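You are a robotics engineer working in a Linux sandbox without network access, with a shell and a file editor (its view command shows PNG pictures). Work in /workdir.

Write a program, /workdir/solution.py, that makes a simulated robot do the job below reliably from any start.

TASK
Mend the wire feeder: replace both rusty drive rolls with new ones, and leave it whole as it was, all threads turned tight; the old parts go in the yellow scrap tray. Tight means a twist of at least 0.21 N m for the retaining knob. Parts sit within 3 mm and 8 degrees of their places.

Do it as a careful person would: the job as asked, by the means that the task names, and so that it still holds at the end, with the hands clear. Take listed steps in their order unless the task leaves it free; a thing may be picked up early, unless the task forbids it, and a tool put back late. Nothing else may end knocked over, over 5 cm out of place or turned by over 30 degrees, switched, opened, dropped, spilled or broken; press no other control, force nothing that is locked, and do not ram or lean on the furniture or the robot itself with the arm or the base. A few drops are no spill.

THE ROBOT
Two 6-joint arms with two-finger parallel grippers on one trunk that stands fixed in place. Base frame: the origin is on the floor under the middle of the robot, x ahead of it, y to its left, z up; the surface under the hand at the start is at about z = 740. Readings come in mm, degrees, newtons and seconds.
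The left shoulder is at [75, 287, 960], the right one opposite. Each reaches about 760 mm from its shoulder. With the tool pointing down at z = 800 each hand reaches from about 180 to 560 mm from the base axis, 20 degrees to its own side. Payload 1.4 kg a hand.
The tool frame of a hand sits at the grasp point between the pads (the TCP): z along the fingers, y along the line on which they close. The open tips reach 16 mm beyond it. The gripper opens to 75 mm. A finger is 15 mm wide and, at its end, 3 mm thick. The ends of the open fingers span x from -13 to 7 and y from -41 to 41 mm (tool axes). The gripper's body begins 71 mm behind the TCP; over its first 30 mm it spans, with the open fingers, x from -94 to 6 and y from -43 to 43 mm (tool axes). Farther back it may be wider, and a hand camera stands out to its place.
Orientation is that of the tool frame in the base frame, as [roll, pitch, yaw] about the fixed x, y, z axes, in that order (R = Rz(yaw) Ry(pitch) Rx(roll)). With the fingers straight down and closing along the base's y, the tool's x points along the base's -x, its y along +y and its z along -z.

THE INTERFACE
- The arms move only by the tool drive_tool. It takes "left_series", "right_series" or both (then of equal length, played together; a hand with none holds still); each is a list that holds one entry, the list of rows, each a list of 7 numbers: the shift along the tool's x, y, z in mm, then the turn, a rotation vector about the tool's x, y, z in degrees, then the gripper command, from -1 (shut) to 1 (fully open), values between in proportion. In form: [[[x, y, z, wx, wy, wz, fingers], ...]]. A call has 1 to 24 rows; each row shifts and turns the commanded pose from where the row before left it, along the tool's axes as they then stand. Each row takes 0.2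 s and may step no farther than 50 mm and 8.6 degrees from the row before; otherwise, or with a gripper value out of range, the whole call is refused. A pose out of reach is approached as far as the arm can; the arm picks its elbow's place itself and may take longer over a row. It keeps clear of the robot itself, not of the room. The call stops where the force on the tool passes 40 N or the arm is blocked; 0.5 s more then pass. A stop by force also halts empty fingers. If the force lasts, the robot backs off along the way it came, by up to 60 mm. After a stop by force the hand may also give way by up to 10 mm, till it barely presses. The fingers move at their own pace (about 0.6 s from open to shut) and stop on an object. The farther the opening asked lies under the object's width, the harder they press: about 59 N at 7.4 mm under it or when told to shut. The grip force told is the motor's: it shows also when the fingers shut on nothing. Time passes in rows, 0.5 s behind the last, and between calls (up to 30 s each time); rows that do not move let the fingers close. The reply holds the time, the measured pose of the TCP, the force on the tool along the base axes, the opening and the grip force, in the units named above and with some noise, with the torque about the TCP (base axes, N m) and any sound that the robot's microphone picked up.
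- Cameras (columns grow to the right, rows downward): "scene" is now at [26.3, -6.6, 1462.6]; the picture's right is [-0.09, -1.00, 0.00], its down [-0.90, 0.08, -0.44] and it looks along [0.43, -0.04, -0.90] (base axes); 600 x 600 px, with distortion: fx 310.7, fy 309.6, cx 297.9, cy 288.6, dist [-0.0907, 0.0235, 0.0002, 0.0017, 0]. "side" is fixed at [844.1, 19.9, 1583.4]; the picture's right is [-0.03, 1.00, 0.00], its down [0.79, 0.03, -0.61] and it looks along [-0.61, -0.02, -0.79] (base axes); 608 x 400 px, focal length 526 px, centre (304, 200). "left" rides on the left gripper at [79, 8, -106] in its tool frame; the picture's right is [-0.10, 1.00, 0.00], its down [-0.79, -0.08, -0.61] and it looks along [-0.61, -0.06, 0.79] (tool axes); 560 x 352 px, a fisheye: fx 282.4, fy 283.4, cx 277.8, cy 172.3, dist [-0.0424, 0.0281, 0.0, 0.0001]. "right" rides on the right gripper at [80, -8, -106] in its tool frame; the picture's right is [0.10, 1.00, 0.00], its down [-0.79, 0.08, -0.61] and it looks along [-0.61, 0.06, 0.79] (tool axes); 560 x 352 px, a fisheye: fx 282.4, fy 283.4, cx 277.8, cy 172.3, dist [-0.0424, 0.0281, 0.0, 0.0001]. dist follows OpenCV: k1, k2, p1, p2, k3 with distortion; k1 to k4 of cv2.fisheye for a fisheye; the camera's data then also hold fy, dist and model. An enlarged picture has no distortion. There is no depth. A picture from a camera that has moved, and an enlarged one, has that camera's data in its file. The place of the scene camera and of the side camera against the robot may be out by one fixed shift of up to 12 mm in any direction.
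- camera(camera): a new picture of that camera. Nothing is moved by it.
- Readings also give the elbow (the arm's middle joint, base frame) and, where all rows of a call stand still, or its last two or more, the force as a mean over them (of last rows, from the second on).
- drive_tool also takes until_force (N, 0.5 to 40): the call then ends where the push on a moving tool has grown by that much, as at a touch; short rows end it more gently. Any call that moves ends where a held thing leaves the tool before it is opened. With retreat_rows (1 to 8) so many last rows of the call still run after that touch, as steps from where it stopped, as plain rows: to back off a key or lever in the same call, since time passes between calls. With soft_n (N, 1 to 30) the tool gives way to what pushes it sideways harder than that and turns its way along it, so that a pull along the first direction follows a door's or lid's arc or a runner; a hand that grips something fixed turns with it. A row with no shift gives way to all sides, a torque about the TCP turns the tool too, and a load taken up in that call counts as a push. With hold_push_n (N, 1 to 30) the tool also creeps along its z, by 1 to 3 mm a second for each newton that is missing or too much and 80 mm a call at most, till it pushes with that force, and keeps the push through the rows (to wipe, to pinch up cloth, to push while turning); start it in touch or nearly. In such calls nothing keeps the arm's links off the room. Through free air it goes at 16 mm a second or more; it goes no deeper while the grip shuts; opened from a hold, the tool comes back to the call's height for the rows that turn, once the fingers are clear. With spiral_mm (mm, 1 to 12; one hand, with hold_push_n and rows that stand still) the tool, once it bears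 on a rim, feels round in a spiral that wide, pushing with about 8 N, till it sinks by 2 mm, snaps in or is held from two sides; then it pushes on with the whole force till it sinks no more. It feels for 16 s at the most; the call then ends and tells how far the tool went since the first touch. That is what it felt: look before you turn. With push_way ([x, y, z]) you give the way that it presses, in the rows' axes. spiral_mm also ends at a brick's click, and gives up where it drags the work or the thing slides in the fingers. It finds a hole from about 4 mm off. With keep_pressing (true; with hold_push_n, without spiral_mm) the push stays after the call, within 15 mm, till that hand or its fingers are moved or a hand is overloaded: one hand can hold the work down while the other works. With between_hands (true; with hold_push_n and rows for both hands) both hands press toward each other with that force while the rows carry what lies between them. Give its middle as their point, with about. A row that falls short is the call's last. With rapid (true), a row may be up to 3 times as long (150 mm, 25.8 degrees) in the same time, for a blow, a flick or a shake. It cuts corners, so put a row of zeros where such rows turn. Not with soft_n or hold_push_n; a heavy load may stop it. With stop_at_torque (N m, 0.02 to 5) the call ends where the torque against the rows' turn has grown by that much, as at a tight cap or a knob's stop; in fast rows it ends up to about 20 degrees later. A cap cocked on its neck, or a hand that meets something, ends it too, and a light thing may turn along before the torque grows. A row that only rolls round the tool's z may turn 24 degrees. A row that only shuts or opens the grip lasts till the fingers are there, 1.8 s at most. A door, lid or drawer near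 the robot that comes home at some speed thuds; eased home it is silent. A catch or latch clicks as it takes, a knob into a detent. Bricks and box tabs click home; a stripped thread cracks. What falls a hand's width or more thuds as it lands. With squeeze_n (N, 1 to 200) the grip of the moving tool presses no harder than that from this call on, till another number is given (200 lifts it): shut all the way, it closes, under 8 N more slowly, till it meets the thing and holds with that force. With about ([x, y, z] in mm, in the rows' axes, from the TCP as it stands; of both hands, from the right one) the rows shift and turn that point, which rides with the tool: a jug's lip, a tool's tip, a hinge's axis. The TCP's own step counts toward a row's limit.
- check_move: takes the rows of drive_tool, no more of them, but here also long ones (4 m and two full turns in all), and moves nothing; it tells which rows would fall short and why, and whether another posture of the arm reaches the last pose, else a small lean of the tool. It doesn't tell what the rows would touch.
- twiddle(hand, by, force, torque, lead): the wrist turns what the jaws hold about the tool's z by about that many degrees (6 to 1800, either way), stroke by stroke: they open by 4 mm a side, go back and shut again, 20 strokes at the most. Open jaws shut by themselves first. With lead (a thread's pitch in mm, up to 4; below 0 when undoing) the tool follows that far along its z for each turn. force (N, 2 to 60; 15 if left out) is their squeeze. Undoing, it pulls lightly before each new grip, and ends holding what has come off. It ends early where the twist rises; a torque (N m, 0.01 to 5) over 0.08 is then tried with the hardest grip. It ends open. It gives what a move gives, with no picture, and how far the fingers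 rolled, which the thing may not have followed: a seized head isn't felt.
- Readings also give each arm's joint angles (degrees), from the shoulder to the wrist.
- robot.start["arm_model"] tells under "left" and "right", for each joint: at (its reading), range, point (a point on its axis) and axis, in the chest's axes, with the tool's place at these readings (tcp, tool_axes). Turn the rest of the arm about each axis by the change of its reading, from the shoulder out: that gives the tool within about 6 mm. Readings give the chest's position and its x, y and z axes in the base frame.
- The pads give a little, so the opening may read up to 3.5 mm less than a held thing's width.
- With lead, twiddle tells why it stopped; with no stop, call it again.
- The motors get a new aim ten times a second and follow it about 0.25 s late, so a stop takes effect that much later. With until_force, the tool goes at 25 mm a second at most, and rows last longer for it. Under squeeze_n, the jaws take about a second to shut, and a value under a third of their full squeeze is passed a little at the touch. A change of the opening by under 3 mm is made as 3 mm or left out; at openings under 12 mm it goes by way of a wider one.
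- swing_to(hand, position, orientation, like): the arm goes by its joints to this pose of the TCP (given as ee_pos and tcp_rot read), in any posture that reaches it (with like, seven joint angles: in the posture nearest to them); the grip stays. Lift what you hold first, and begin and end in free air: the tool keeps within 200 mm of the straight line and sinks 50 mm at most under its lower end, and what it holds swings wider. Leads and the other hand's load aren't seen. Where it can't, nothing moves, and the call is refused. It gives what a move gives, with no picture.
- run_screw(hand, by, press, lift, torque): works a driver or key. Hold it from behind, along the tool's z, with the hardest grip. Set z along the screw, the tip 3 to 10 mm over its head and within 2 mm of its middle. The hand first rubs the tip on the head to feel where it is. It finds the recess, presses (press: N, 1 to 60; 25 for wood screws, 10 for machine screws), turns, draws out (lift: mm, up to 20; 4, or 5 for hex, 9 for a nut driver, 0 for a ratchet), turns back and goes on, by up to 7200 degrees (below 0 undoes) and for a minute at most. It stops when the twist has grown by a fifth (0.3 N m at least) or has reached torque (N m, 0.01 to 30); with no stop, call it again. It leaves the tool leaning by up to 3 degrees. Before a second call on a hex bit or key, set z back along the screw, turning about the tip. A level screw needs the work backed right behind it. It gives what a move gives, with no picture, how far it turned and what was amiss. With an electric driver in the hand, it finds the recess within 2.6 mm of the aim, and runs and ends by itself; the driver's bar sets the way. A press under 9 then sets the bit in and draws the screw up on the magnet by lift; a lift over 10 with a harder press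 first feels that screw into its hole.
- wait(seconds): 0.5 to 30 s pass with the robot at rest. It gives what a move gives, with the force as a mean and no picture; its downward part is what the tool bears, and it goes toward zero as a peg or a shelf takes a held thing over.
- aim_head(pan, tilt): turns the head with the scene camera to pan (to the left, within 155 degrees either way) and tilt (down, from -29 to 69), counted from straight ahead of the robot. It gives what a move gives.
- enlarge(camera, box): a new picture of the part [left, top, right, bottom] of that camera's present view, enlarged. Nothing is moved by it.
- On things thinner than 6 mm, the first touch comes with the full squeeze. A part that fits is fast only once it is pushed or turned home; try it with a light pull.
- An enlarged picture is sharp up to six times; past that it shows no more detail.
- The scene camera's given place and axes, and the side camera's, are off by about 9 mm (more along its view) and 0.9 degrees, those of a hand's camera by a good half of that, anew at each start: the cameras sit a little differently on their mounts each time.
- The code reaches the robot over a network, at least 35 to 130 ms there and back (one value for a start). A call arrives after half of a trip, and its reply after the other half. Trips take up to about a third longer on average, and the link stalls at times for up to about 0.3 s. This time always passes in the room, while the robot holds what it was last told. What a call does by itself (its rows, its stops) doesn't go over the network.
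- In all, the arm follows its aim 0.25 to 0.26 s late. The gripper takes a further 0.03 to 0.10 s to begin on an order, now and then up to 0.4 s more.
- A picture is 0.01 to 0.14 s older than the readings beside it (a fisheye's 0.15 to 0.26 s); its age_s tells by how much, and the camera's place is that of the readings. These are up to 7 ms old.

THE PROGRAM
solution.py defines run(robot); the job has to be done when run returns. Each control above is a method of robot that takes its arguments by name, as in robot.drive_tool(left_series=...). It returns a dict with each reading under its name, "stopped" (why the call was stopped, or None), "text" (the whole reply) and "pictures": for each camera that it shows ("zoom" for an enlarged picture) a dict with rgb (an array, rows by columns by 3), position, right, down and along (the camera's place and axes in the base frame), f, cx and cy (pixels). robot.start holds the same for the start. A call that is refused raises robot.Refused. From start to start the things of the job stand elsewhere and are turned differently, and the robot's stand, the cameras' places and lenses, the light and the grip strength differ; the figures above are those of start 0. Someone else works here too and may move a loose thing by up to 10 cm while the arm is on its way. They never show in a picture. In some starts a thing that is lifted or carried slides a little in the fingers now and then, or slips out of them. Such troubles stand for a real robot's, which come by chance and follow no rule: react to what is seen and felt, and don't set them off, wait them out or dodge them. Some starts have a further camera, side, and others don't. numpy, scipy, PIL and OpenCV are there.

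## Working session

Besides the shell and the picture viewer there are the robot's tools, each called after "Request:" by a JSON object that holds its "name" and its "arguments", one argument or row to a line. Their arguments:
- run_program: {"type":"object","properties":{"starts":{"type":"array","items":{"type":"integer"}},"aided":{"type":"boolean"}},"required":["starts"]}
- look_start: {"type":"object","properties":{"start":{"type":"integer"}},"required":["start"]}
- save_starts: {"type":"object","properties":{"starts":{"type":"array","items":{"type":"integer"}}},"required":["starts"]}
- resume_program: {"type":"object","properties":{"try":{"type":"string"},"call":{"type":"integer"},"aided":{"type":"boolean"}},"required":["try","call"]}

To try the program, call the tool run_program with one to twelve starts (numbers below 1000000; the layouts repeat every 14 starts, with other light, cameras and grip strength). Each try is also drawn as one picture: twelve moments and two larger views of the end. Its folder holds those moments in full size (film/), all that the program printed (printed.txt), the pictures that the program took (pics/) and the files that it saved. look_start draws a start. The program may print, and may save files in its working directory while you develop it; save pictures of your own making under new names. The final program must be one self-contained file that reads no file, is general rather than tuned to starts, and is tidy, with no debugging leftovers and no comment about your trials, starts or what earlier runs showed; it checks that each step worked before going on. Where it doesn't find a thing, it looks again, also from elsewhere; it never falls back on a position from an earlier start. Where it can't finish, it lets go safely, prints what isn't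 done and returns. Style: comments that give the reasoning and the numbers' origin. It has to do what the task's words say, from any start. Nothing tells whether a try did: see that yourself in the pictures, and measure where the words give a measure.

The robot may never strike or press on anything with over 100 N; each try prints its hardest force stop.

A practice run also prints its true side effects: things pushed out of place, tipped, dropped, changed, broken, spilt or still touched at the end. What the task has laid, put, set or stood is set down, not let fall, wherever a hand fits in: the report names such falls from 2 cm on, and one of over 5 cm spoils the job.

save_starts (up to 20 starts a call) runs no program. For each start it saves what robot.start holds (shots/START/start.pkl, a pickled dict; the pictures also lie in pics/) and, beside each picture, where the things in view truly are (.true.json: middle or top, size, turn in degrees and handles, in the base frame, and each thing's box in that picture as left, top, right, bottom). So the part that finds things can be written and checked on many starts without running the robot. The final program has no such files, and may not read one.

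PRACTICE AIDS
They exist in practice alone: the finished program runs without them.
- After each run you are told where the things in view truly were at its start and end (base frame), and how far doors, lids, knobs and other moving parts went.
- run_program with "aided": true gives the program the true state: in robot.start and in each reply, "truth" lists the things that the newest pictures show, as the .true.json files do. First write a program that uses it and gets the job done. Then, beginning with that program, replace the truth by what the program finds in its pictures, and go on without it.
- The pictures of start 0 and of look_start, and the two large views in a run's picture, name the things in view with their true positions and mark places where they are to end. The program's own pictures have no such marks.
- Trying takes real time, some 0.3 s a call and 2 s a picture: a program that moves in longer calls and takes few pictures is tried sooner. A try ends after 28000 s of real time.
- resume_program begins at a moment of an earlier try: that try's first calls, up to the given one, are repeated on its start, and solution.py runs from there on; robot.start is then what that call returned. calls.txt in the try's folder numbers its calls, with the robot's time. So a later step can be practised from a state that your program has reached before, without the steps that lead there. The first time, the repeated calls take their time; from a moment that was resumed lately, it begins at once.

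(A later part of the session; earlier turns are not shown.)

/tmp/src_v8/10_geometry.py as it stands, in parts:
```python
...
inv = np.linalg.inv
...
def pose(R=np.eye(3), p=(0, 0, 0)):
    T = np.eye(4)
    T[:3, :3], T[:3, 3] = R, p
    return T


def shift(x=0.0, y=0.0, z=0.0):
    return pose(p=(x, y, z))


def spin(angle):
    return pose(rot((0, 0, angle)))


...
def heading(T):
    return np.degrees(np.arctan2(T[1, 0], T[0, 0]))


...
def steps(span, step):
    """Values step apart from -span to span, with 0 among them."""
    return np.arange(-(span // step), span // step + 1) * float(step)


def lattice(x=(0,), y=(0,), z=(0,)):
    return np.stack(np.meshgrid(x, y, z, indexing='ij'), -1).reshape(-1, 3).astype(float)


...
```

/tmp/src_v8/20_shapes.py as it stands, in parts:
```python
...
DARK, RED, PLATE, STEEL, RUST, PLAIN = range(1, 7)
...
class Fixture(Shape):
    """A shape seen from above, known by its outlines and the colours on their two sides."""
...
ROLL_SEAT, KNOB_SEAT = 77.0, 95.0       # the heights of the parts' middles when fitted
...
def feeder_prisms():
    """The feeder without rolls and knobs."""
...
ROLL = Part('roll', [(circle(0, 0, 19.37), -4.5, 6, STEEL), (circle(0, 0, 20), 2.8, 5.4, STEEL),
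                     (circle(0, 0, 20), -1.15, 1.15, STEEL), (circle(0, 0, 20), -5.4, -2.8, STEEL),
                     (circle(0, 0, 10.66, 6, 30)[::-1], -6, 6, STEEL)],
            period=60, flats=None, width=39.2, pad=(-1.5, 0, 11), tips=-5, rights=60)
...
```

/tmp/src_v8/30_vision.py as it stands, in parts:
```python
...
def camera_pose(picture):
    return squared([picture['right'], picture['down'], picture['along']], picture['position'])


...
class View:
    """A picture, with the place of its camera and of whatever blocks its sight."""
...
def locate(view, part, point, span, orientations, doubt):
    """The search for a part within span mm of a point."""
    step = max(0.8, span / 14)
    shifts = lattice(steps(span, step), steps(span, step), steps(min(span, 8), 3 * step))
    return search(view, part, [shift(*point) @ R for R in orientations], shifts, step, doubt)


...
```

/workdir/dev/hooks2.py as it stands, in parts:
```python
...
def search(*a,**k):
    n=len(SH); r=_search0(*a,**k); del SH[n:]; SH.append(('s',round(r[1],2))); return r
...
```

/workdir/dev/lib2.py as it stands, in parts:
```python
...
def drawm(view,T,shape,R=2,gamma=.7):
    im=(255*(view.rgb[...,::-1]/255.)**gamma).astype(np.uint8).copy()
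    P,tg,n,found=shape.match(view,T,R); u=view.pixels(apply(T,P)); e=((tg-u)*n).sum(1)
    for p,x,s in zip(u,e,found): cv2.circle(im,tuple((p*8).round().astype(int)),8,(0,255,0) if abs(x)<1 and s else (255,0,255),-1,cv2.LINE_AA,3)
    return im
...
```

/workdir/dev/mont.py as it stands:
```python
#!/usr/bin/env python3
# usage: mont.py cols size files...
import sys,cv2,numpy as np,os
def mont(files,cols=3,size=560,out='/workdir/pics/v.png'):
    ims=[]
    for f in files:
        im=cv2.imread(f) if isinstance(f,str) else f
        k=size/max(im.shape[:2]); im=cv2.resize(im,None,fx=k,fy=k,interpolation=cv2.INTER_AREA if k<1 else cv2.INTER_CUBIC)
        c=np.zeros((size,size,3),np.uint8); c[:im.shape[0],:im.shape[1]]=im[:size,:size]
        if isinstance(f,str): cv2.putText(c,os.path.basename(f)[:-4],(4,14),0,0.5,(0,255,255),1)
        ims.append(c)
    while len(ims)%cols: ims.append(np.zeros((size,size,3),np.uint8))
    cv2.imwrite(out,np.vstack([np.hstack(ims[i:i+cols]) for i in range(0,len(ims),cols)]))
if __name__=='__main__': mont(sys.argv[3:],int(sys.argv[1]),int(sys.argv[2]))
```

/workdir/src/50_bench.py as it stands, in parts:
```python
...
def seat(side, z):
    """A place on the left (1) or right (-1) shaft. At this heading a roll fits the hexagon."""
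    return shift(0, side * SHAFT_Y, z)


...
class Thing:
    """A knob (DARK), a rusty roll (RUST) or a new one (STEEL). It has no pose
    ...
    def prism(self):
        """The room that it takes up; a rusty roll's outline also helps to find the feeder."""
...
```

```bash
cd /workdir && cat > dev/t55.py <<'EOF'
exec(open('/workdir/dev/lib2.py').read())
import json
def load(n):
    d=json.load(open(f'/workdir/runs/050_start238/pics/{n}_zoom.json')); d['rgb']=cv2.imread(f'/workdir/runs/050_start238/pics/{n}_zoom.png')[...,::-1]; return d
F=Fixture(feeder_prisms()+[Thing(RUST,seat(s,ROLL_SEAT)).prism() for s in (1,-1)],2.5)
ims=[]
for a,b in ((142,143),(145,146),(148,149),(152,153),(161,162)):
    A,B=load(a),load(b); P=shift(-395,0,-740)@camera_pose(A)
    v=View(A,P); T,s=search(v,F,[spin(y) for y in steps(8,2)],lattice(steps(36,3),steps(36,3),steps(24,6)),4,(20,20,20,5,5,5))
    place=inv(T)@shift(-395,0,-740)@camera_pose(B)
    v=View(B,place); out=[]
    for h in (0,60,-60,9,-0.5):
        near=seat(1,ROLL_SEAT)@spin(h)
        R,sh=locate(v,ROLL,near[:3,3],8,[pose(near[:3,:3])@spin(t) for t in steps(30,7.5)],(5,5,5,1,1,10))
        out.append(f'{h}: {np.round(R[:3,3],1)} h{heading(R):.1f} s{sh:.2f}')
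        if h==0: ims.append(cv2.resize(drawm(v,inv(place)@R,ROLL),(500,500)))
    print(b,round(s,2),' | '.join(out))
ims.append(ims[0]*0)
cv2.imwrite('/tmp/a.png',np.vstack([np.hstack(ims[i:i+3]) for i in range(0,len(ims),3)]))
EOF
python3 dev/t55.py
```

```text
143 0.94 0: [-0.3 34.  77.3] h13.5 s0.70 | 60: [-0.3 34.  77.3] h60.0 s0.77 | -60: [-0.3 34.  77.3] h-46.0 s0.70 | 9: [-0.3 34.  77.3] h-15.2 s0.70 | -0.5: [-0.3 34.  77.3] h-0.1 s0.77
146 0.85 0: [-0.  33.7 77.4] h-0.3 s0.79 | 60: [-0.  33.7 77.4] h59.7 s0.79 | -60: [-0.  33.7 77.4] h-60.3 s0.79 | 9: [-0.  33.8 77.4] h-0.2 s0.78 | -0.5: [-0.  33.7 77.4] h-0.3 s0.79
149 0.91 0: [-0.2 34.  77.2] h12.6 s0.71 | 60: [-0.3 34.  77.2] h44.6 s0.73 | -60: [-0.2 34.  77.2] h-47.4 s0.71 | 9: [-0.3 34.  77.2] h-13.8 s0.71 | -0.5: [-0.3 34.  77.2] h0.1 s0.78
153 0.88 0: [-0.  33.8 77.2] h-0.2 s0.78 | 60: [-0.  33.8 77.2] h59.8 s0.78 | -60: [-0.  33.8 77.2] h-60.2 s0.78 | 9: [-0.  33.9 77.2] h-0.2 s0.78 | -0.5: [-0.  33.9 77.2] h-0.2 s0.78
162 0.93 0: [-0.3 34.  77.3] h-18.9 s0.72 | 60: [-0.3 34.  77.3] h41.1 s0.72 | -60: [-0.3 34.  77.3] h-78.9 s0.72 | 9: [-0.3 34.  77.3] h12.1 s0.70 | -0.5: [-0.3 34.  77.3] h-16.5 s0.69
```

```bash
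cd /workdir; ls; ls src dev; wc -l src/*; cat dev/mk.sh; cat dev/t55.py
```

```text
dev
pics
runs
shots
solution.py
src
start0
dev:
ba0.py
ba1.py
ba2.py
ba3.py
base0.py
closeups.pkl
closeups2.pkl
drop.py
dropnew.py
e1.py
e2.py
e3.py
e4.py
e5.py
e6.py
e7.py
e8.py
e9.py
ed.py
faults.py
fing.py
fing2.py
hooks.py
hooks2.py
kin.py
lg.sh
lib.py
lib2.py
main.py
mk.sh
mk1.sh
mk2.sh
mont.py
probe.py
res35.pkl
rp.py
sim.py
sum.sh
t1.py
t10.py
t11.py
t12.py
t13.py
t14.py
t15.py
t16.py
t17.py
t18.py
t19.py
t2.py
t20.py
t21.py
t22.py
t23.py
t24.py
t25.py
t26.py
t27.py
t28.py
t29.py
t3.py
t30.py
t31.py
t32.py
t33.py
t34.py
t35.py
t36.py
t37.py
t4.py
t40.py
t41.py
t42.py
t43.py
t44.py
t45.py
t46.py
t5.py
t50.py
t51.py
t52.py
t53.py
t54.py
t55.py
t6.py
t7.py
t8.py
t9.py
trk.py
v1.py
x.py
x1.py
x2.py

src:
10_geometry.py
20_shapes.py
30_vision.py
35_table.py
40_arm.py
45_hand.py
50_bench.py
60_job.py
  141 src/10_geometry.py
  190 src/20_shapes.py
  239 src/30_vision.py
   92 src/35_table.py
  276 src/40_arm.py
  147 src/45_hand.py
  402 src/50_bench.py
  466 src/60_job.py
 1953 total
#!/bin/bash
# usage: mk.sh [dev runner]; without an argument builds the final file
cd /workdir
python3 - "$@" <<'PY'
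import glob,sys
s='\n\n\n'.join(open(f).read().strip('\n') for f in sorted(glob.glob('src/*.py')))+'\n'
if sys.argv[1:]: s+=open('dev/hooks.py').read()+''.join(open(f).read() for f in sys.argv[1:])
compile(s,'solution.py','exec'); open('solution.py','w').write(s); print(len(s.splitlines()),'lines')
PY
exec(open('/workdir/dev/lib2.py').read())
import json
def load(n):
    d=json.load(open(f'/workdir/runs/050_start238/pics/{n}_zoom.json')); d['rgb']=cv2.imread(f'/workdir/runs/050_start238/pics/{n}_zoom.png')[...,::-1]; return d
F=Fixture(feeder_prisms()+[Thing(RUST,seat(s,ROLL_SEAT)).prism() for s in (1,-1)],2.5)
ims=[]
for a,b in ((142,143),(145,146),(148,149),(152,153),(161,162)):
    A,B=load(a),load(b); P=shift(-395,0,-740)@camera_pose(A)
    v=View(A,P); T,s=search(v,F,[spin(y) for y in steps(8,2)],lattice(steps(36,3),steps(36,3),steps(24,6)),4,(20,20,20,5,5,5))
    place=inv(T)@shift(-395,0,-740)@camera_pose(B)
    v=View(B,place); out=[]
    for h in (0,60,-60,9,-0.5):
        near=seat(1,ROLL_SEAT)@spin(h)
        R,sh=locate(v,ROLL,near[:3,3],8,[pose(near[:3,:3])@spin(t) for t in steps(30,7.5)],(5,5,5,1,1,10))
        out.append(f'{h}: {np.round(R[:3,3],1)} h{heading(R):.1f} s{sh:.2f}')
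        if h==0: ims.append(cv2.resize(drawm(v,inv(place)@R,ROLL),(500,500)))
    print(b,round(s,2),' | '.join(out))
ims.append(ims[0]*0)
cv2.imwrite('/tmp/a.png',np.vstack([np.hstack(ims[i:i+3]) for i in range(0,len(ims),3)]))
```

```bash
cd /workdir; cat src/60_job.py
```

```text
# ---------------------------------------------------------------- the job

SIDES = {1: 'left', -1: 'right'}
THREAD = 6 * PITCH      # how far above its seat a knob meets the thread
# Joint friction blurs the torque reading by about 0.1 N m, so twice the 0.21 N m asked
# for is aimed at. That is still far from harming a steel M8 thread.
TWIST = 0.42
TWIST_RISE = 0.021      # measured: N m for each degree that the hand is sent on once the knob is seated
TRIES = 6               # for each step


class Job:
    """The steps of the repair, and their order."""

    def __init__(self, robot):
        self.robot = robot
        self.hands = [Hand(robot, side) for side in SIDES.values()]
        self.bench = Bench(robot)
        self.tries = Counter()

    def prepare(self):
        """Finds the feeder, and has each hand learn where it truly is against it."""
        self.withdraw(*self.hands)
        self.bench.find_feeder()
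        for hand in self.hands:
            hand.base = self.bench.base
        self.bench.survey()
        for hand in self.hands[::-1]:
            for station in ((300, 330, 880, 20), (250, 450, 880, 40), (300, 250, 900, -20)):
                self.go(hand, hand.station(*station))
                if hand.calibrate():
                    break
            else:
                raise Setback(f'the {hand.side} camera does not show its fingers')
            self.take_bearings(hand)
        # The hands tell better than the scene camera where the robot's platform is.
        self.bench.base = shift(*np.mean([hand.errors[6:] for hand in self.hands], axis=0)) @ self.bench.base
        if not self.bench.complete():
            self.take_stock()

    def take_bearings(self, hand):
        """Has a hand look at the feeder from several places, till a look agrees with those before."""
        views = [spin(hand.bearing(np.eye(4)) + turn) @ shift(-back, 0, z) @ aim(0, 15)
                 for turn, back, z in ((0, 60, 190), (-25, 110, 170), (25, 80, 170), (0, 140, 180),
                                       (-20, 170, 170), (20, 160, 170), (0, 200, 190))]
        looks = 0
        for T in views:
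            if hand.reaches(T, 45) and self.bench.obstacles(None, 20).free(T, finger_points(60)):
                self.go(hand, T, 60)
                before = hand.now
                if hand.fix(self.bench.feeder(), 45):
                    looks += 1
                    if looks > 1 and norm(gap(before, hand.now)[:3]) < 6:
                        return
        if not looks:
            raise Setback(f'the {hand.side} camera does not show the feeder')

    # ---- getting about

    def travel(self, hand, T, opening=None):
        """Takes a hand to T with as wide a berth round everything as there is room for."""
        rooms = [self.bench.obstacles(None, margin) for margin in (20, 8, 0) if self.bench.base is not None]
        hand.travel(T, opening, rooms, hand.held and apply(hand.load, hand.held.part.hull))

    def withdraw(self, *hands):
        """Sends hands out to their own sides, clear of each other and of the scene camera's view."""
        for hand in hands:
            T = hand.station(200, 540, 960, 50)
            if norm(gap(hand.now, T)[:3]) > 60:
                self.travel(hand, T)

    def go(self, hand, T, opening=None):
        """Only one hand at a time is over the table."""
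        self.withdraw(*(other for other in self.hands if other is not hand))
        self.travel(hand, T, opening)

    def fix(self, hand):
        """Has a hand that is over the feeder find its true pose."""
        if over_feeder(hand.now) and not hand.fix(self.bench.feeder()):
            raise Setback(f'the {hand.side} camera does not show the feeder')

    # ---- picking up and setting down

    def approach(self, thing, planner):
        """Hovers over a thing till it is seen where the plan has it."""
        for _ in range(4):
            plan = planner()
            hand = plan.hand
            self.go(hand, shift(z=HOVER) @ plan.start @ plan.grasp, plan.opening)
            self.fix(hand)
            seen = hand.find(thing.part, plan.start, 8 if shaft_at(plan.start) else 20)
            if seen is None:
                if not (thing.skin == RUST and shaft_at(thing.pose)):
                    thing.pose = None
                    self.bench.identify(hand, plan.start)   # it may be there, but tipped
                raise Setback(f'the {thing.name} is not where it was')
            if LEVEL < lean(plan.start) < 180 - LEVEL:
                seen = seen @ spin(-heading(inv(plan.start) @ seen))    # how it is rolled doesn't matter
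            thing.pose, step = self.bench.resting(thing.part, seen), gap(plan.start, seen)
            if norm(step[:2]) < 8 and norm(step[3:]) < 8:
                plan.start = seen
                return plan
        raise Setback(f'the {thing.name} is seen in a new place each time')

    def reach_round(self, hand, T):
        """Brings the fingers down to T, lined up before they get to the thing."""
        hand.move(shift(z=20) @ T)
        hand.settle(shift(z=20) @ T, 1.5, 3)
        hand.move(T, 10)
        hand.settle(T, 1.2)

    def lift(self, plan):
        """Takes hold of a loose thing and draws it up slowly, so that it slides off a shaft without jamming."""
        hand, thing, tool = plan.hand, plan.thing, plan.start @ plan.grasp
        self.reach_round(hand, tool)
        hand.clasp(thing, plan.start)
        thing.pose, thing.carried, hand.grasp = None, True, plan.grasp
        hand.move(shift(z=HOVER) @ tool, 6)
        hand.check()

    def pick(self, thing, goals):
        """Gets a thing into a hand that can take it to one of the goals. A roll that can't be grasped
        is first drawn out; where no hand reaches both ends, the thing changes hands on the table."""
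        can = partial(feasible, self.bench, self.hands)
        if thing.part is ROLL and not (thing.carried or over_feeder(thing.pose) or can(thing, [thing.pose])):
            self.tow(thing)
        if not can(thing, goals):
            halfway = (T for T in self.bench.table_places(thing)[:12]
                       if can(thing, [T]) and can(Thing(thing.skin, T), goals))
            place = next(halfway, None)
            if place is None:
                raise Setback(f'no hand can bring the {thing.name} to its place')
            plan = self.pick(thing, [place])
            self.set_down(plan.hand, plan.goal)
        planner = partial(Plan, self.bench, self.hands, thing, goals)
        if thing.carried:
            return planner()
        plan = self.approach(thing, planner)
        self.lift(plan)
        return plan

    def tow(self, roll):
        """Draws a roll along the table; the look that comes before each grasp tells if it followed."""
        plan = self.approach(roll, partial(Tow, self.bench, self.hands, roll))
        hand = plan.hand
        self.reach_round(hand, plan.start @ plan.grasp)
        hand.move(plan.end, 4)
        hand.move(shift(z=HOVER) @ hand.now, 10)
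        roll.pose = plan.goal

    def bring(self, hand, T):
        """Carries the held thing to T, and sees how it now sits in the hand."""
        self.go(hand, hand.tool_for(T))
        hand.check()
        self.fix(hand)
        if not hand.measure():
            raise Setback(f'the {hand.held.name} is not seen in the hand')

    def let_go(self, hand, T):
        hand.held.pose = T
        hand.release()

    def lower(self, hand, T):
        """Lowers the held thing to T and on till it is felt to stand, and lets go."""
        hand.move(hand.tool_for(shift(z=8) @ T), 15)
        free = hand.force[2]
        for depth in (5, 11, 17, 23):
            hand.move(hand.tool_for(shift(z=-depth) @ T), 4)
            hand.check()
            if hand.force[2] > free + 5 or hand.carried[2, 3] > T[2, 3] - depth + 5:
                break
        self.let_go(hand, shift(*hand.carried[:2, 3], T[2, 3]) @ spin(heading(hand.carried)))

    def set_down(self, hand, T):
        self.bring(hand, shift(z=HOVER) @ T)
        self.lower(hand, T)

    def put_aside(self, hand, tool):
        """Lays the held thing on the table, with the tool at this pose, and sees how it comes to rest."""
        self.go(hand, shift(z=HOVER) @ tool)
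        hand.check()
        self.lower(hand, tool @ hand.load)
        self.take_stock()

    def rescue(self, thing):
        """Sets a fallen thing upright on the table, or brings it a move nearer to that."""
        plan = self.approach(thing, partial(Rescue, self.bench, self.hands, thing))
        self.lift(plan)
        self.put_aside(plan.hand, plan.end)

    def line_up(self, hand, T):
        """Holds the part at T, just over a shaft, to within the play that it has there."""
        self.bring(hand, shift(z=20) @ T)
        hand.move(hand.tool_for(T), 10)
        self.fix(hand)
        hand.settle(hand.tool_for(T), 0.6, 1.5)
        hand.check()

    # ---- the rolls

    def scrap(self, roll):
        """Lays a rusty roll in the tray, once the hand has seen that the tray is still there."""
        plan = self.pick(roll, self.bench.tray_places(roll))
        self.bring(plan.hand, shift(z=TRAY_RIM + 20) @ plan.goal)
        if not self.bench.tray_is_there(plan.hand.look()):
            raise Setback('the tray is not where it was')
        self.lower(plan.hand, plan.goal)

    def fit_roll(self, roll, side):
        """Slides a new roll down the hexagon till it stands on its seat."""
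        plan = self.pick(roll, self.bench.vacant([seat(side, ROLL_SEAT)], roll))
        hand, T = plan.hand, plan.goal
        # Straight down first; a roll that sits on the hexagon is rocked and turned a little.
        wiggles = [np.eye(4)] + [spin(60 * k) @ shift(1.5) @ spin(7 * (-1) ** k - 60 * k) for k in range(6)]
        for _ in range(3):
            self.line_up(hand, shift(z=HEX_TOP + ROLL.half + 3 - ROLL_SEAT) @ T)
            for wiggle in wiggles:
                for _ in range(3):
                    before = hand.carried[2, 3]
                    hand.move(hand.tool_for(shift(z=max(before - 10 - ROLL_SEAT, -6)) @ T @ wiggle), 4)
                    hand.check()
                    if hand.carried[2, 3] > before - 2:
                        break
                if hand.carried[2, 3] < ROLL_SEAT + 3:
                    self.let_go(hand, T)
                    self.inspect(hand, roll)
                    return
            hand.move(shift(z=25) @ hand.now, 6)
        raise Setback('the roll does not go on')

    def inspect(self, hand, thing):
        """Sees that a thing sits within the 3 mm and 8 degrees asked for, if need be from further up."""
        for again in (False, True):
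            if again:
                hand.move(shift(z=25) @ hand.now @ spin(15 * np.sign(hand.q[5])), 10)
            self.fix(hand)
            seen = hand.find(thing.part, thing.pose, 8)
            if seen is not None and norm(gap(seen, thing.pose)[:3]) < 2.8 and lean(seen) < 6:
                return
        thing.pose, thing.twist = None, 0.0
        raise Setback(f'the {thing.name} is not seen on its seat')

    # ---- the knobs

    def take_off(self, knob):
        """Unscrews a knob and stands it on the feeder's plate."""
        side = shaft_at(knob.pose)
        places = self.bench.plate_places(knob, side) + self.bench.table_places(knob)[:6]
        plan = self.approach(knob, partial(Plan, self.bench, self.hands, knob, places))
        hand, grasp, sweep = plan.hand, plan.grasp, plan.sweep
        K = seat(side, plan.start[2, 3]) @ spin(heading(plan.start))
        hand.swivel(shift(z=HOVER) @ K, grasp, 0, -sweep)
        self.reach_round(hand, K @ spin(-sweep) @ grasp)
        hand.clasp(knob, K @ spin(-sweep))
        # A knob that only lies on the end of its thread jams there if it is turned, so it is pulled first.
        off, hand.load, lead = hand.lifts(), inv(grasp), np.zeros(3)
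        turned = 0
        while not off:
            if turned > 9 * 360:
                raise Setback('the knob does not come off')
            if turned:
                K = shift(z=PITCH * sweep / 180) @ K
                hand.swivel(shift(*lead) @ K, grasp, sweep, -sweep, (2, 0), KNOB.width + OPEN)
                lead += 0.6 * gap(hand.carried, K)[:3]      # the soft arm rests a little off its aim
            # Each stroke aims ever higher; only a knob that has left the thread follows.
            before = hand.carried[2, 3]
            hand.swivel(K, grasp, -sweep, sweep, (2, 12), KNOB.width - 8)
            hand.check()
            turned += 2 * sweep
            off = hand.carried[2, 3] > before + 3 and hand.lifts()
        knob.pose, knob.carried, knob.twist, hand.grasp = None, True, 0.0, grasp
        self.set_down(hand, plan.goal)

    def fit_knob(self, knob, side):
        """Starts a knob on its stud, feels by a pull that the thread has it, and screws it down."""
        plan = self.pick(knob, [seat(side, KNOB_SEAT)])
        hand, sweep = plan.hand, plan.sweep
        K = shift(z=THREAD) @ plan.goal
        for _ in range(TRIES):
            self.line_up(hand, shift(z=5) @ K @ spin(sweep))
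            knob.pose, knob.carried = K, False      # from here on the thread may have it
            # Aiming 6 mm too low presses with about 5 N, but also sends the soft arm aside.
            lead = np.zeros(2)
            for _ in range(4):
                hand.move(hand.tool_for(shift(*lead, -6) @ K @ spin(sweep)), 4)
                miss = gap(hand.carried, K)[:2]
                if norm(miss) < 1.2:
                    break
                lead += 0.7 * miss
            hand.swivel(shift(*lead) @ K, inv(hand.load), sweep, -sweep, (-6, -7), turn=12)
            if not hand.lifts():
                break
            knob.pose, knob.carried = None, True
        else:
            raise Setback('the knob does not take the thread')
        K = shift(z=-PITCH * sweep / 180) @ K
        hand.relax()
        hand.swivel(K, plan.grasp, -sweep, sweep, opening=KNOB.width + OPEN)
        self.screw_down(plan, K, 5 * 360 - 4 * sweep)

    def screw_down(self, plan, K, free):
        """Turns a knob till it is tight: in whole strokes for the free degrees, then in
        steps so small that the twist can't rise much past its aim in one of them."""
        hand, knob, grasp, sweep = plan.hand, plan.thing, plan.grasp, plan.sweep
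        hand.held, hand.load, lead = knob, inv(grasp), np.zeros(3)
        readings, twist = [], 0.0
        for _ in range(int(8 * 180 / sweep)):
            lead += 0.6 * gap(hand.carried, K)[:3]
            angle = sweep
            while angle > -sweep and not knob.twist:
                step = min(angle + sweep, max(free, np.clip((TWIST - twist) / TWIST_RISE, 2, 15)))
                hand.swivel(K, grasp, angle, angle - step, (-1, -1), KNOB.width - 8)
                hand.check()
                angle, free = angle - step, free - step
                readings.append(hand.torque[2])
                # The wrist's own friction is what was read while the knob ran free.
                twist = readings[-1] - np.clip(np.median(readings), 0, 0.15)
                if twist > TWIST - 0.05:
                    knob.twist = twist
                if twist > 0.1:
                    free = 0
            if knob.twist:
                break
            K = shift(z=max(-PITCH * sweep / 180, KNOB_SEAT - K[2, 3])) @ K
            hand.swivel(shift(*lead) @ K, grasp, -sweep, sweep, opening=KNOB.width + OPEN)
        else:
            raise Setback('the knob does not get tight')
        knob.pose = seat(shaft_at(K), KNOB_SEAT) @ spin(heading(hand.carried))
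        hand.release()
        self.inspect(hand, knob)

    # ---- the whole

    def spare(self, skin, side):
        """The loose thing to take for a side: one that is in a hand, else the one furthest that way."""
        return max(self.bench.loose(skin), default=None,
                   key=lambda thing: np.inf if thing.carried else side * thing.pose[1, 3])

    def steps(self):
        """What is still to do, in the leaflet's order: words, and the step where it can be taken."""
        bench = self.bench
        knobs, rolls = ({side: bench.fitted(part, side) for side in SIDES} for part in (KNOB, ROLL))
        new = {side: bool(roll) and roll.skin == STEEL and not bench.fallen(roll) for side, roll in rolls.items()}
        done = {side: new[side] and bool(knob) and knob.twist > 0 for side, knob in knobs.items()}
        for thing in bench.missing():
            yield f'finding a {thing.name}', None
        for thing in filter(bench.fallen, bench.standing()):
            yield f'picking up a fallen {thing.name}', partial(self.rescue, thing)
        for side, name in SIDES.items():
            if knobs[side] and not done[side]:
                yield f'taking the {name} knob off', partial(self.take_off, knobs[side])
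        for roll in bench.loose(RUST):
            if not bench.in_tray(roll.pose):
                yield 'scrapping a loose rusty roll', partial(self.scrap, roll)
        for side, name in SIDES.items():
            if rolls[side] and rolls[side].skin == RUST:
                yield f'scrapping the {name} rusty roll', not knobs[side] and partial(self.scrap, rolls[side])
        for side, name in SIDES.items():
            if not new[side]:
                roll = not rolls[side] and not knobs[side] and self.spare(STEEL, side)
                yield f'fitting the {name} new roll', roll and partial(self.fit_roll, roll, side)
        for side, name in SIDES.items():
            if not done[side]:
                knob = new[side] and not knobs[side] and self.spare(DARK, side)
                yield f'fitting the {name} knob', knob and partial(self.fit_knob, knob, side)

    def take_stock(self):
        """Frees the hands and finds the parts; those that the scene camera
        doesn't show are looked for with the hands' cameras."""
        for hand in self.hands:
            if hand.held and not (hand.held.carried and hand.holds()):
                hand.release()
        self.withdraw(*self.hands)
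        self.hunt(self.bench.survey())

    def hunt(self, spots):
        """Has the hands look for what is missing: at these spots, then where the robot's shoulders
        and the feeder hide the table from its head, then twice more at the spots, from new sides
        where that can be. A lying part shows few edges from either flank, so opposite sides count as one."""
        sides = [[] for _ in spots]

        def visit():
            for spot, taken in zip(spots, sides):
                looks = [(hand, hand.bearing(spot) + turn) for turn in sorted(steps(90, 30), key=abs)
                         for hand in self.hands[::1 if spot[1, 3] > 0 else -1]]
                looks.sort(key=lambda look: sum(abs(wrap(look[1] - yaw, 180)) < 40 for yaw in taken))
                for hand, yaw in looks:
                    if self.peek(hand, shift(*spot[:3, 3] + 75 * UP) @ aim(yaw, 10), spot):
                        taken.append(yaw)
                        break

        visit()
        for hand in self.hands:
            for T in (hand.station(300, 330, 960, -60), hand.station(300, 260, 960, 20),
                      spin(hand.bearing(np.eye(4))) @ shift(0, 0, 200) @ aim(0, 10)):
                self.peek(hand, T)
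        visit()
        visit()

    def peek(self, hand, T, spot=None):
        """Has a free hand look from T, at a spot or at all that is near. Returns whether it did."""
        bench = self.bench
        if bench.complete() or hand.held or not hand.reaches(T, 35):
            return False
        if not bench.obstacles(None, 10).free(T, finger_points(75)):
            return False
        self.go(hand, T, 75)
        if over_feeder(T):
            hand.fix(bench.feeder())
        if spot is None:
            view = hand.look()
            if bench.tray is None:
                bench.tray = bench.find_tray(view)
        for place in bench.table_spots(view) if spot is None else [spot]:
            if norm(gap(T, place)[:2]) < 350:
                bench.identify(hand, place)
        return True

    def unload(self):
        """Lays what the hands still carry on the table."""
        for hand in self.hands:
            if hand.held:
                tool = next(self.bench.rests(hand, hand.held, hand.load, 10), None)
                if tool is None:
                    raise Setback(f'there is no place to lay the {hand.held.name}')
                self.put_aside(hand, tool)

    def attempt(self, words, step):
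        """Takes a step, and returns whether it worked."""
        try:
            step()
            return True
        except (Setback, self.robot.Refused) as setback:
            print(f'Setback in {words}: {setback}.')
            return False

    def mend(self):
        """Takes the first step that can be taken, till none is left; after a setback it takes stock."""
        while True:
            words, step = next(((w, s) for w, s in self.steps() if s and self.tries[w] < TRIES), (None, None))
            if step is None:
                return
            self.tries[words] += 1
            # A thing stays in the hand only if this step is about it, and it is held from above.
            if any(hand.held and (hand.held is not step.args[0] or lean(hand.grasp) < 145) for hand in self.hands):
                step = self.unload
            if not self.attempt(words, step):
                self.attempt('taking stock', self.take_stock)


def run(robot):
    """Does the job, leaves the hands empty and clear, and says how it stands."""
    job = Job(robot)
    if any(job.attempt('finding the feeder', job.prepare) for _ in range(3)):
        for _ in range(3):      # the last look may turn up more to do
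            job.mend()
            job.attempt('emptying the hands', job.unload)
            job.attempt('checking the work', job.take_stock)
            if not any(job.steps()):
                break
    left = [words for words, _ in job.steps()]
    if left:
        print('Not done: ' + '; '.join(left) + '.')
    else:
        twists = ' and '.join(f'{job.bench.fitted(KNOB, side).twist:.2f}' for side in SIDES)
        print(f'Both rolls are replaced, and the knobs are tightened with {twists} N m.')
```

```bash
cd /workdir; cat src/30_vision.py src/45_hand.py
```

```text
# ---------------------------------------------------------------- pictures

SURE = 0.46     # a part that is there has 0.5 to 0.9 of its edges matched, anything else under 0.45
LEVEL = 10.0    # a part that seems to lean by less stands upright


def camera_pose(picture):
    return squared([picture['right'], picture['down'], picture['along']], picture['position'])


def project(lens, Q):
    """The pixels of points given in a camera's axes, through that camera's lens."""
    xy = Q[..., :2] / np.maximum(Q[..., 2:], 1e-3)
    if 'dist' in lens:
        k, r2 = lens['dist'], np.minimum((xy ** 2).sum(-1, keepdims=True), 1e4) + 1e-12
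        if lens.get('model') == 'fisheye':
            a = np.arctan(np.sqrt(r2))
            xy = xy * a * (1 + a ** 2 * (k[0] + a ** 2 * (k[1] + a ** 2 * (k[2] + a ** 2 * k[3])))) / np.sqrt(r2)
        else:
            xy = (xy * (1 + r2 * (k[0] + r2 * (k[1] + r2 * k[4])) + 2 * (xy @ [k[3], k[2]])[..., None])
                  + r2 * [k[3], k[2]])
    # Pixel centres lie at whole numbers in OpenCV, at halves in the camera's data.
    return xy * [lens['f'], lens.get('fy', lens['f'])] + [lens['cx'] - 0.5, lens['cy'] - 0.5]


def sample(image, pixels, how=cv2.INTER_LINEAR):
    if not pixels.size:
        return np.zeros(pixels.shape[:2] + image.shape[2:], image.dtype)
    pixels = np.clip(pixels, -1e4, 1e4).astype(np.float32)
    return cv2.remap(image, pixels[..., 0], pixels[..., 1], how, borderMode=cv2.BORDER_REPLICATE)


def tints(rgb):
    """Red less green and green less blue, as shares of the light; shadows hardly change them."""
    return -np.diff(rgb, axis=-1) / (rgb.sum(-1, keepdims=True) + 30)


class View:
    """A picture, with the place of its camera and of whatever blocks its sight."""

    def __init__(self, picture, place, blockers=()):
        self.lens, self.place = picture, place
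        self.rgb = np.ascontiguousarray(picture['rgb'])
        self.smooth = cv2.GaussianBlur(self.rgb.astype(np.float32), (0, 0), 0.8)
        self.even = 60 * np.log(self.smooth + 25)       # edges on black count as much as those on grey
        self.size = np.array(self.rgb.shape[1::-1])
        self.blocked = np.zeros(self.rgb.shape[:2], np.uint8)
        for corners in blockers:
            cv2.fillConvexPoly(self.blocked, cv2.convexHull(self.fixed(corners)), 1, shift=3)

    def pixels(self, Q):
        return project(self.lens, Q)

    def fixed(self, Q):
        """Pixels in eighths, as OpenCV's drawing takes them."""
        return np.clip(self.pixels(Q) * 8, -1e6, 1e6).round().astype(np.int32)

    def clear(self, pixels):
        """Which of these pixels are in the picture and not blocked."""
        column, row = np.moveaxis(np.clip(pixels.round(), 0, self.size - 1).astype(int), -1, 0)
        return (self.blocked[row, column] == 0) & (pixels > 4).all(-1) & (pixels < self.size - 5).all(-1)

    def in_sight(self, edges):
        use = self.clear(edges[1])
        return [column[use] for column in edges]

    def warmth(self, points):
        """How much redder than blue the picture mostly is at these points."""
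        pixels = self.pixels(apply(inv(self.place), points))
        return np.median(tints(sample(self.smooth, pixels[None])).sum(-1))

    def edge_maps(self, slack):
        """For each of eight directions: how surely an edge across it lies within slack pixels."""
        dx, dy = (cv2.Sobel(self.even, -1, *order, scale=1 / 8) for order in ((1, 0), (0, 1)))
        angle = 0.5 * np.arctan2(2 * (dx * dy).sum(2), (dx * dx - dy * dy).sum(2))
        strength = np.clip(np.sqrt((dx * dx + dy * dy).sum(2)) / 2.5 - 0.4, 0, 1)
        disc = cv2.getStructuringElement(cv2.MORPH_ELLIPSE, (2 * slack + 1,) * 2)
        maps = np.array([cv2.blur(cv2.dilate(strength * np.clip(
            1.8 - abs(wrap(angle * 8 / np.pi - way, 8)) * 1.5, 0, 1), disc), (slack | 1,) * 2) for way in range(8)])
        # What can't be seen speaks neither for a pose nor against it.
        maps[:, self.blocked > 0] = maps[:, [0, -1]] = maps[:, :, [0, -1]] = 0.3
        return maps

    def across(self, T, points, along):
        """The pixels of edge points at pose T (in the camera's axes), and the unit normals there."""
        pixels = self.pixels(apply(T, points))
        d = self.pixels(apply(T, points + 0.1 * along)) - pixels
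        return pixels, d[:, ::-1] * [-1, 1] / np.maximum(norm(d, axis=1), 1e-9)[:, None]

    def paint(self, T, prisms):
        """The skin that each pixel should show; low and far prisms are painted first."""
        skins, eye = np.zeros_like(self.blocked), inv(T)[:3, 3]
        for outline, bottom, top, skin in sorted(prisms, key=lambda p: (p[2], -norm(p[0].mean(0) - eye[:2]))):
            low, high = (self.fixed(apply(T, raised(outline, z))) for z in (bottom, top))
            for wall in np.stack([low, np.roll(low, -1, 0), np.roll(high, -1, 0), high], 1):
                cv2.fillConvexPoly(skins, wall, skin, shift=3)
            cv2.fillPoly(skins, [high], skin, shift=3)
        return skins


def slopes(image, pixels, normals, reach):
    """The image's slope along each normal, every half pixel out to reach either way."""
    s = np.arange(-reach - 1.5, reach + 1.6, 0.5)
    lines = pixels[:, None] + s[:, None] * normals[:, None]
    aside = normals[:, None, ::-1] * [1.5, -1.5]
    values = sum(sample(image, lines + k * aside) for k in (-1, 0, 1)) / 3
    return (values[:, 4:] - values[:, :-4]) / 2


def peaks(strength, least):
    """Where each row of slopes peaks, in pixels from its middle, and whether it is a real edge."""
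    s = (np.arange(strength.shape[1]) - strength.shape[1] // 2) / 2
    i, j = 1 + (strength * (1 - 0.3 * (s / s[-1]) ** 2))[:, 1:-1].argmax(1), np.arange(len(strength))
    a, b, c = strength[j, i - 1], strength[j, i], strength[j, i + 1]
    found = (b > least) & (b > np.maximum(a, c) - 0.12 * least)
    return s[i] + 0.25 * np.clip((c - a) / np.maximum(2 * b - a - c, 1e-9), -2, 2), found


def fit(view, shape, T, reaches, doubt):
    """Moves a shape's pose T, in the camera's axes, till its edges lie on the picture's.

    Edges are sought ever nearer by reaches (pixels). The pose is taken to be out by about
    doubt, along and about its own axes. Returns it with the share of the edge points
    that are within a pixel.
    """
    prior, stiffness = T, 1 / np.square(doubt)
    for reach in reaches:
        points, targets, normals, found = shape.match(view, T, reach)
        if found.sum() < 20:
            return T, 0.0
        scale = max(reach / 2.5, 0.7)
        for _ in range(3):
            Q = apply(T, points)
            miss = ((targets - view.pixels(Q)) * normals).sum(1)
            G = view.lens['f'] / Q[:, 2:] * np.c_[normals, -(normals * Q[:, :2]).sum(1) / Q[:, 2]] @ T[:3, :3]
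            J = np.c_[G, np.radians(np.cross(points, G))]
            weight = found / (1 + (miss / scale) ** 2) ** 2 / scale ** 2      # strays count for little
            step = np.linalg.solve(J.T @ (weight[:, None] * J) + np.diag(stiffness),
                                   J.T @ (weight * miss) + stiffness * gap(np.eye(4), inv(T) @ prior))
            T = T @ pose(rot(step[3:]), step[:3])
    return T, float(np.mean(found & (abs(miss) < 1)))


def search(view, shape, guesses, shifts, step, doubt, tries=5):
    """The best pose of a shape among all guesses, each moved by all shifts (step mm apart).

    A quick score, how much edge of the right direction lies near the shape's edge points,
    picks a few unlike poses; the one that then fits best is returned, with its share.
    Poses are in the frame that the view's place is in.
    """
    to_camera = inv(view.place)
    shifts = shifts @ to_camera[:3, :3].T
    guesses = [to_camera @ T for T in guesses]
    slack = int(np.ceil(0.6 * step * view.lens['f'] / norm(apply(guesses[0], shape.points.mean(0)))))
    maps = view.edge_maps(slack)
    scores = np.zeros((len(guesses), len(shifts)))
    for i, T in enumerate(guesses):
        points, _, normals = shape.edges(view, T)[:3]
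        if len(points):
            k = np.linspace(0, len(points) - 1, 120).astype(int)
            way = np.round(np.arctan2(normals[k, 1], normals[k, 0]) * 8 / np.pi).astype(int) % 8
            pixels = view.pixels(apply(T, points[k]) + shifts[:, None])
            column, row = np.clip(pixels.round(), 0, view.size - 1).astype(int).transpose(2, 0, 1)
            scores[i] = maps[way, row, column].mean(1)
    results = []
    for _ in range(tries):
        i, j = np.unravel_index(scores.argmax(), scores.shape)
        reaches = np.geomspace(max(1.5 * slack, 3), 2, 5).round()
        results.append(fit(view, shape, shift(*shifts[j]) @ guesses[i], reaches, doubt))
        alike = np.array([norm(gap(guesses[i], T)) < 8 for T in guesses])
        scores[np.ix_(alike, norm(shifts - shifts[j], axis=1) < 2.2 * step)] = -1
    T, share = max(results, key=lambda result: result[1])
    # Like edges side by side, as on a roll's grooves, can hold a fit one groove off.
    for hop in np.vstack([np.eye(3), -np.eye(3)]) * 2 * step if 0.25 < share < 0.8 else ():
        results.append(fit(view, shape, shift(*hop) @ T, reaches, doubt))
    T, share = max(results, key=lambda result: result[1])
    return view.place @ T, share


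def locate(view, part, point, span, orientations, doubt):
    """The search for a part within span mm of a point."""
    step = max(0.8, span / 14)
    shifts = lattice(steps(span, step), steps(span, step), steps(min(span, 8), 3 * step))
    return search(view, part, [shift(*point) @ R for R in orientations], shifts, step, doubt)


def polish(view, part, T, share, doubt):
    """The finer search round a near miss: a tipped part's postures are too many to try them all so finely."""
    orientations = [spin(way) @ pose(T[:3, :3]) @ spin(turn)
                    for way in steps(8, 4) for turn in steps(part.period / 2, 7.5)[1:]]
    return max((T, share), locate(view, part, T[:3, 3], 4, orientations, doubt), key=lambda result: result[1])


class Eye:
    """A camera. Its place, like all that it finds, is in the feeder's frame."""

    def __init__(self, robot, name):
        self.robot, self.name, self.lens = robot, name, robot.start['pictures'][name]
        self.cast = 0.0     # the warmth of grey things in its pictures

    def blockers(self):
        """Convex blocks, in the camera's axes, that are in its way."""
        return []

    def enlarge(self, point, size):
        """An enlarged picture, size raw pixels wide, around a point in the camera's axes."""
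        # The enlargement is square, as wide as its box; a flat box lets it come nearer the edge.
        half = np.array([size / 2, size / 8])
        middle = np.clip(project(self.lens, np.array(point, float)), half, self.lens['rgb'].shape[1::-1] - half)
        box = [int(round(v)) for v in (*(middle - half), *(middle + half))]
        return self.robot.enlarge(camera=self.name, box=box)['pictures']['zoom']

    def look(self, point=None, radius=None, blockers=()):
        """The whole picture, or an enlargement that holds a ball around a point."""
        if point is None:
            picture = self.robot.camera(camera=self.name)['pictures'][self.name]
        else:
            point = apply(inv(self.place), point)
            picture = self.enlarge(point, np.clip(2 * radius / norm(point) * self.lens['f'], 95, 280))
        return View(picture, self.place, [*self.blockers(), *blockers])

    def screens(self, point):
        """The feeder's body as a blocker, if the camera looks from over it at a point beside it."""
        low, high = BODY_OUTLINE.min(0), BODY_OUTLINE.max(0)
        beside, eye = (np.r_[low - p[:2], p[:2] - high] for p in (point, self.place[:3, 3]))
        block = apply(inv(self.place), lattice(*np.linspace(low, high, 12).T, (0, 56)))
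        block = block[block[:, 2] > 30]
        return [block] if beside.max() > 0 > eye[beside.argmax()] and len(block) else []

    def close_up(self, point, radius):
        return self.look(point, radius + 10, self.screens(point))

    def find(self, part, near, span):
        """The pose of a part that lies about as near has it, to within span mm; or None."""
        tilt = 1 if lean(near) < LEVEL else 8
        turns = [pose(near[:3, :3]) @ spin(turn) for turn in steps(part.period / 2, 7.5)]
        view = self.close_up(near[:3, 3], part.radius + span)
        T, share = locate(view, part, near[:3, 3], span, turns, (5, 5, 5, tilt, tilt, 10))
        return T if share > SURE else None
# ---------------------------------------------------------------- the hands

OPEN = 12.0         # how much wider than a part the fingers go round it
HOVER = 35.0        # how far above its place a hand stops to look at a part


class FingerOutline:
    """The fingers' outlines in pictures at several openings, in the hand camera's given axes."""

    def __init__(self, views, to_camera):
        self.views, self.to_camera = views, to_camera

    def match(self, _, T, reach):
        counts = (16, 10, 6, 2, 16, 16)
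        k = np.repeat(np.arange(len(counts)), counts)
        shares = np.concatenate([(np.arange(n) + 0.5) / n * 0.8 + 0.1 for n in counts])
        sides = np.diff(FINGER_EDGE, axis=0)[k]
        columns = []
        for view, opening in self.views:
            for sign in (1, -1):
                points = (FINGER_EDGE[k] + shares[:, None] * sides + [0, opening / 2, 0]) * [1, sign, 1]
                points = apply(self.to_camera, points)
                along = -sign * sides * [1, sign, 1] @ self.to_camera[:3, :3].T / 30
                points, pixels, normals = view.in_sight((points, *view.across(T, points, along)))
                offset, found = peaks(slopes(view.smooth, pixels, normals, reach)[..., 1], 2.5)
                columns.append((points, pixels + offset[:, None] * normals, normals, found))
        return [np.concatenate(column) for column in zip(*columns)]


def finger_blocks(opening):
    """The corners of convex blocks, in tool axes, that hold the fingers with a little to spare."""
    sections = FINGER + (2, -3, 3, 2.5)
    return [np.array([(x, sign * (opening / 2 + y), z) for z, *xs, thick in pair for x in xs for y in (-1.5, thick)])
            for sign in (1, -1) for pair in zip(sections, sections[1:])]


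class Hand(Arm, Eye):
    """An arm with its camera, and the thing that it holds."""

    def __init__(self, robot, side):
        Arm.__init__(self, robot, side)
        Eye.__init__(self, robot, side)
        self.mount = inv(self.reading) @ camera_pose(self.lens)
        self.held = None
        self.grasp = aim(0, 0)  # the tool's pose in the held thing's axes, as planned
        self.load = None        # the held thing's pose in tool axes, as seen

    @property
    def place(self):
        return self.now @ self.mount

    def blockers(self):
        blocks = finger_blocks(self.width) + [lattice((-94, 6), (-55, 55), (-57, -100))]    # and the gripper's body
        if self.held:
            blocks.append(apply(self.load, self.held.part.hull * 1.15))
        return [apply(inv(self.mount), block) for block in blocks]

    def calibrate(self):
        """Finds how the camera sits on its mount, from the fingers at two openings."""
        views = []
        for opening in (68, 36):
            self.play([None] * 3, opening)
            views.append((View(self.enlarge((0, 0.14, 1), 200), None), self.width))
        # The task gives about 5 mm and 0.5 degrees, more along the view.
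        T, share = fit(views[0][0], FingerOutline(views, inv(self.mount)), np.eye(4),
                       (45, 40, 30, 20, 15, 10, 8, 6, 4, 3, 2, 2), (4, 4, 7, .35, .35, .35))
        if share > 0.75:
            self.mount = self.mount @ inv(T)
        return share > 0.75

    def fix(self, feeder, span=0):
        """Finds the hand's true pose from a look at the feeder; it may be span mm out."""
        view = self.look((0, np.clip(self.now[1, 3], -SHAFT_Y, SHAFT_Y), 65), 130)
        T, share = fit(view, feeder, inv(view.place), (8, 6, 4, 3, 2, 2), (20, 20, 20, 5, 5, 5))
        seen = view.place @ T
        if share < 0.7 or span:
            span = max(span, 12)
            guesses = [spin(yaw) for yaw in steps(span / 5, 2)]
            shifts = lattice(steps(span, 3), steps(span, 3), steps(span / 2, 6))
            seen, share = search(view, feeder, guesses, shifts, 4, (20, 20, 20, 5, 5, 5))
        if share > 0.6:
            self.learn(inv(seen) @ self.now)
            self.cast = view.warmth(apply(seen, PLATE_POINTS))
        return share > 0.6

    def measure(self):
        """Finds how the held thing sits. Between the pads it can slide, and turn about
        the closing axis and about its own."""
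        part = self.held.part
        view = View(self.look(apply(self.now, self.load[:3, 3]), part.radius + 14).lens, self.mount)
        for span, pitch, step in ((4, 5, 0.7), (14, 45, 1.2)):
            turns = steps(part.period / 2 if part.flats is None else 0, 7.5)
            guesses = [nudged(self.load @ spin(turn), np.array([0, 0, 0, 0, angle, 0]))
                       for angle in steps(pitch, 5) for turn in turns]
            T, share = search(view, part, guesses, lattice(x=steps(span, step), z=steps(span, step)),
                              step, (3, 3, 3, 3, 3, 10))
            if share > SURE:
                self.load = T
                return True
        return False

    @property
    def carried(self):
        """The held thing's pose."""
        return self.now @ self.load

    def tool_for(self, T):
        """The tool's pose that puts the held thing at T."""
        return T @ inv(self.load)

    def clasp(self, thing, T):
        """Shuts on a thing that stands at T, with the full squeeze."""
        self.held, self.load = thing, inv(self.now) @ T
        self.grip(thing.part.width - 8)
        self.check()

    def swivel(self, K, grasp, start, end, heights=(0, 0), opening=None, turn=25):
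        """Sets the fingers, and takes a grasp round the axis of K from one angle and height to another."""
        shares = np.linspace(0, 1, int(np.ceil(abs(end - start) / (0.91 * turn))) + 1)[1:]
        way = self.through([K @ shift(z=np.interp(share, (0, 1), heights)) @ spin(start + (end - start) * share) @ grasp
                            for share in shares])
        first = [] if opening in (None, self.opening) else [None]
        self.play(first + self.rows(way, 100, turn), opening, rapid=True)

    def lifts(self):
        """Whether the held thing follows a light pull: aiming 14 mm up pulls with about 6 N."""
        before = self.carried[2, 3]
        self.move(shift(z=14) @ self.now, 5)
        self.check()
        return self.carried[2, 3] > before + 6

    def holds(self):
        """Fingers that have closed further than the thing is wide have lost it."""
        return abs(self.width - self.held.part.width) < 3.5

    def check(self):
        if not self.holds():
            raise Setback(f'the {self.held.name} is not in the {self.side} hand')

    def release(self):
        """Takes the push off, opens and rises clear."""
        thing, T = self.held, self.now
        with suppress(Setback):
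            self.relax()
        self.grip(thing.part.width + OPEN)
        self.held, thing.carried = None, False
        self.move(shift(z=HOVER) @ T, 15)
```

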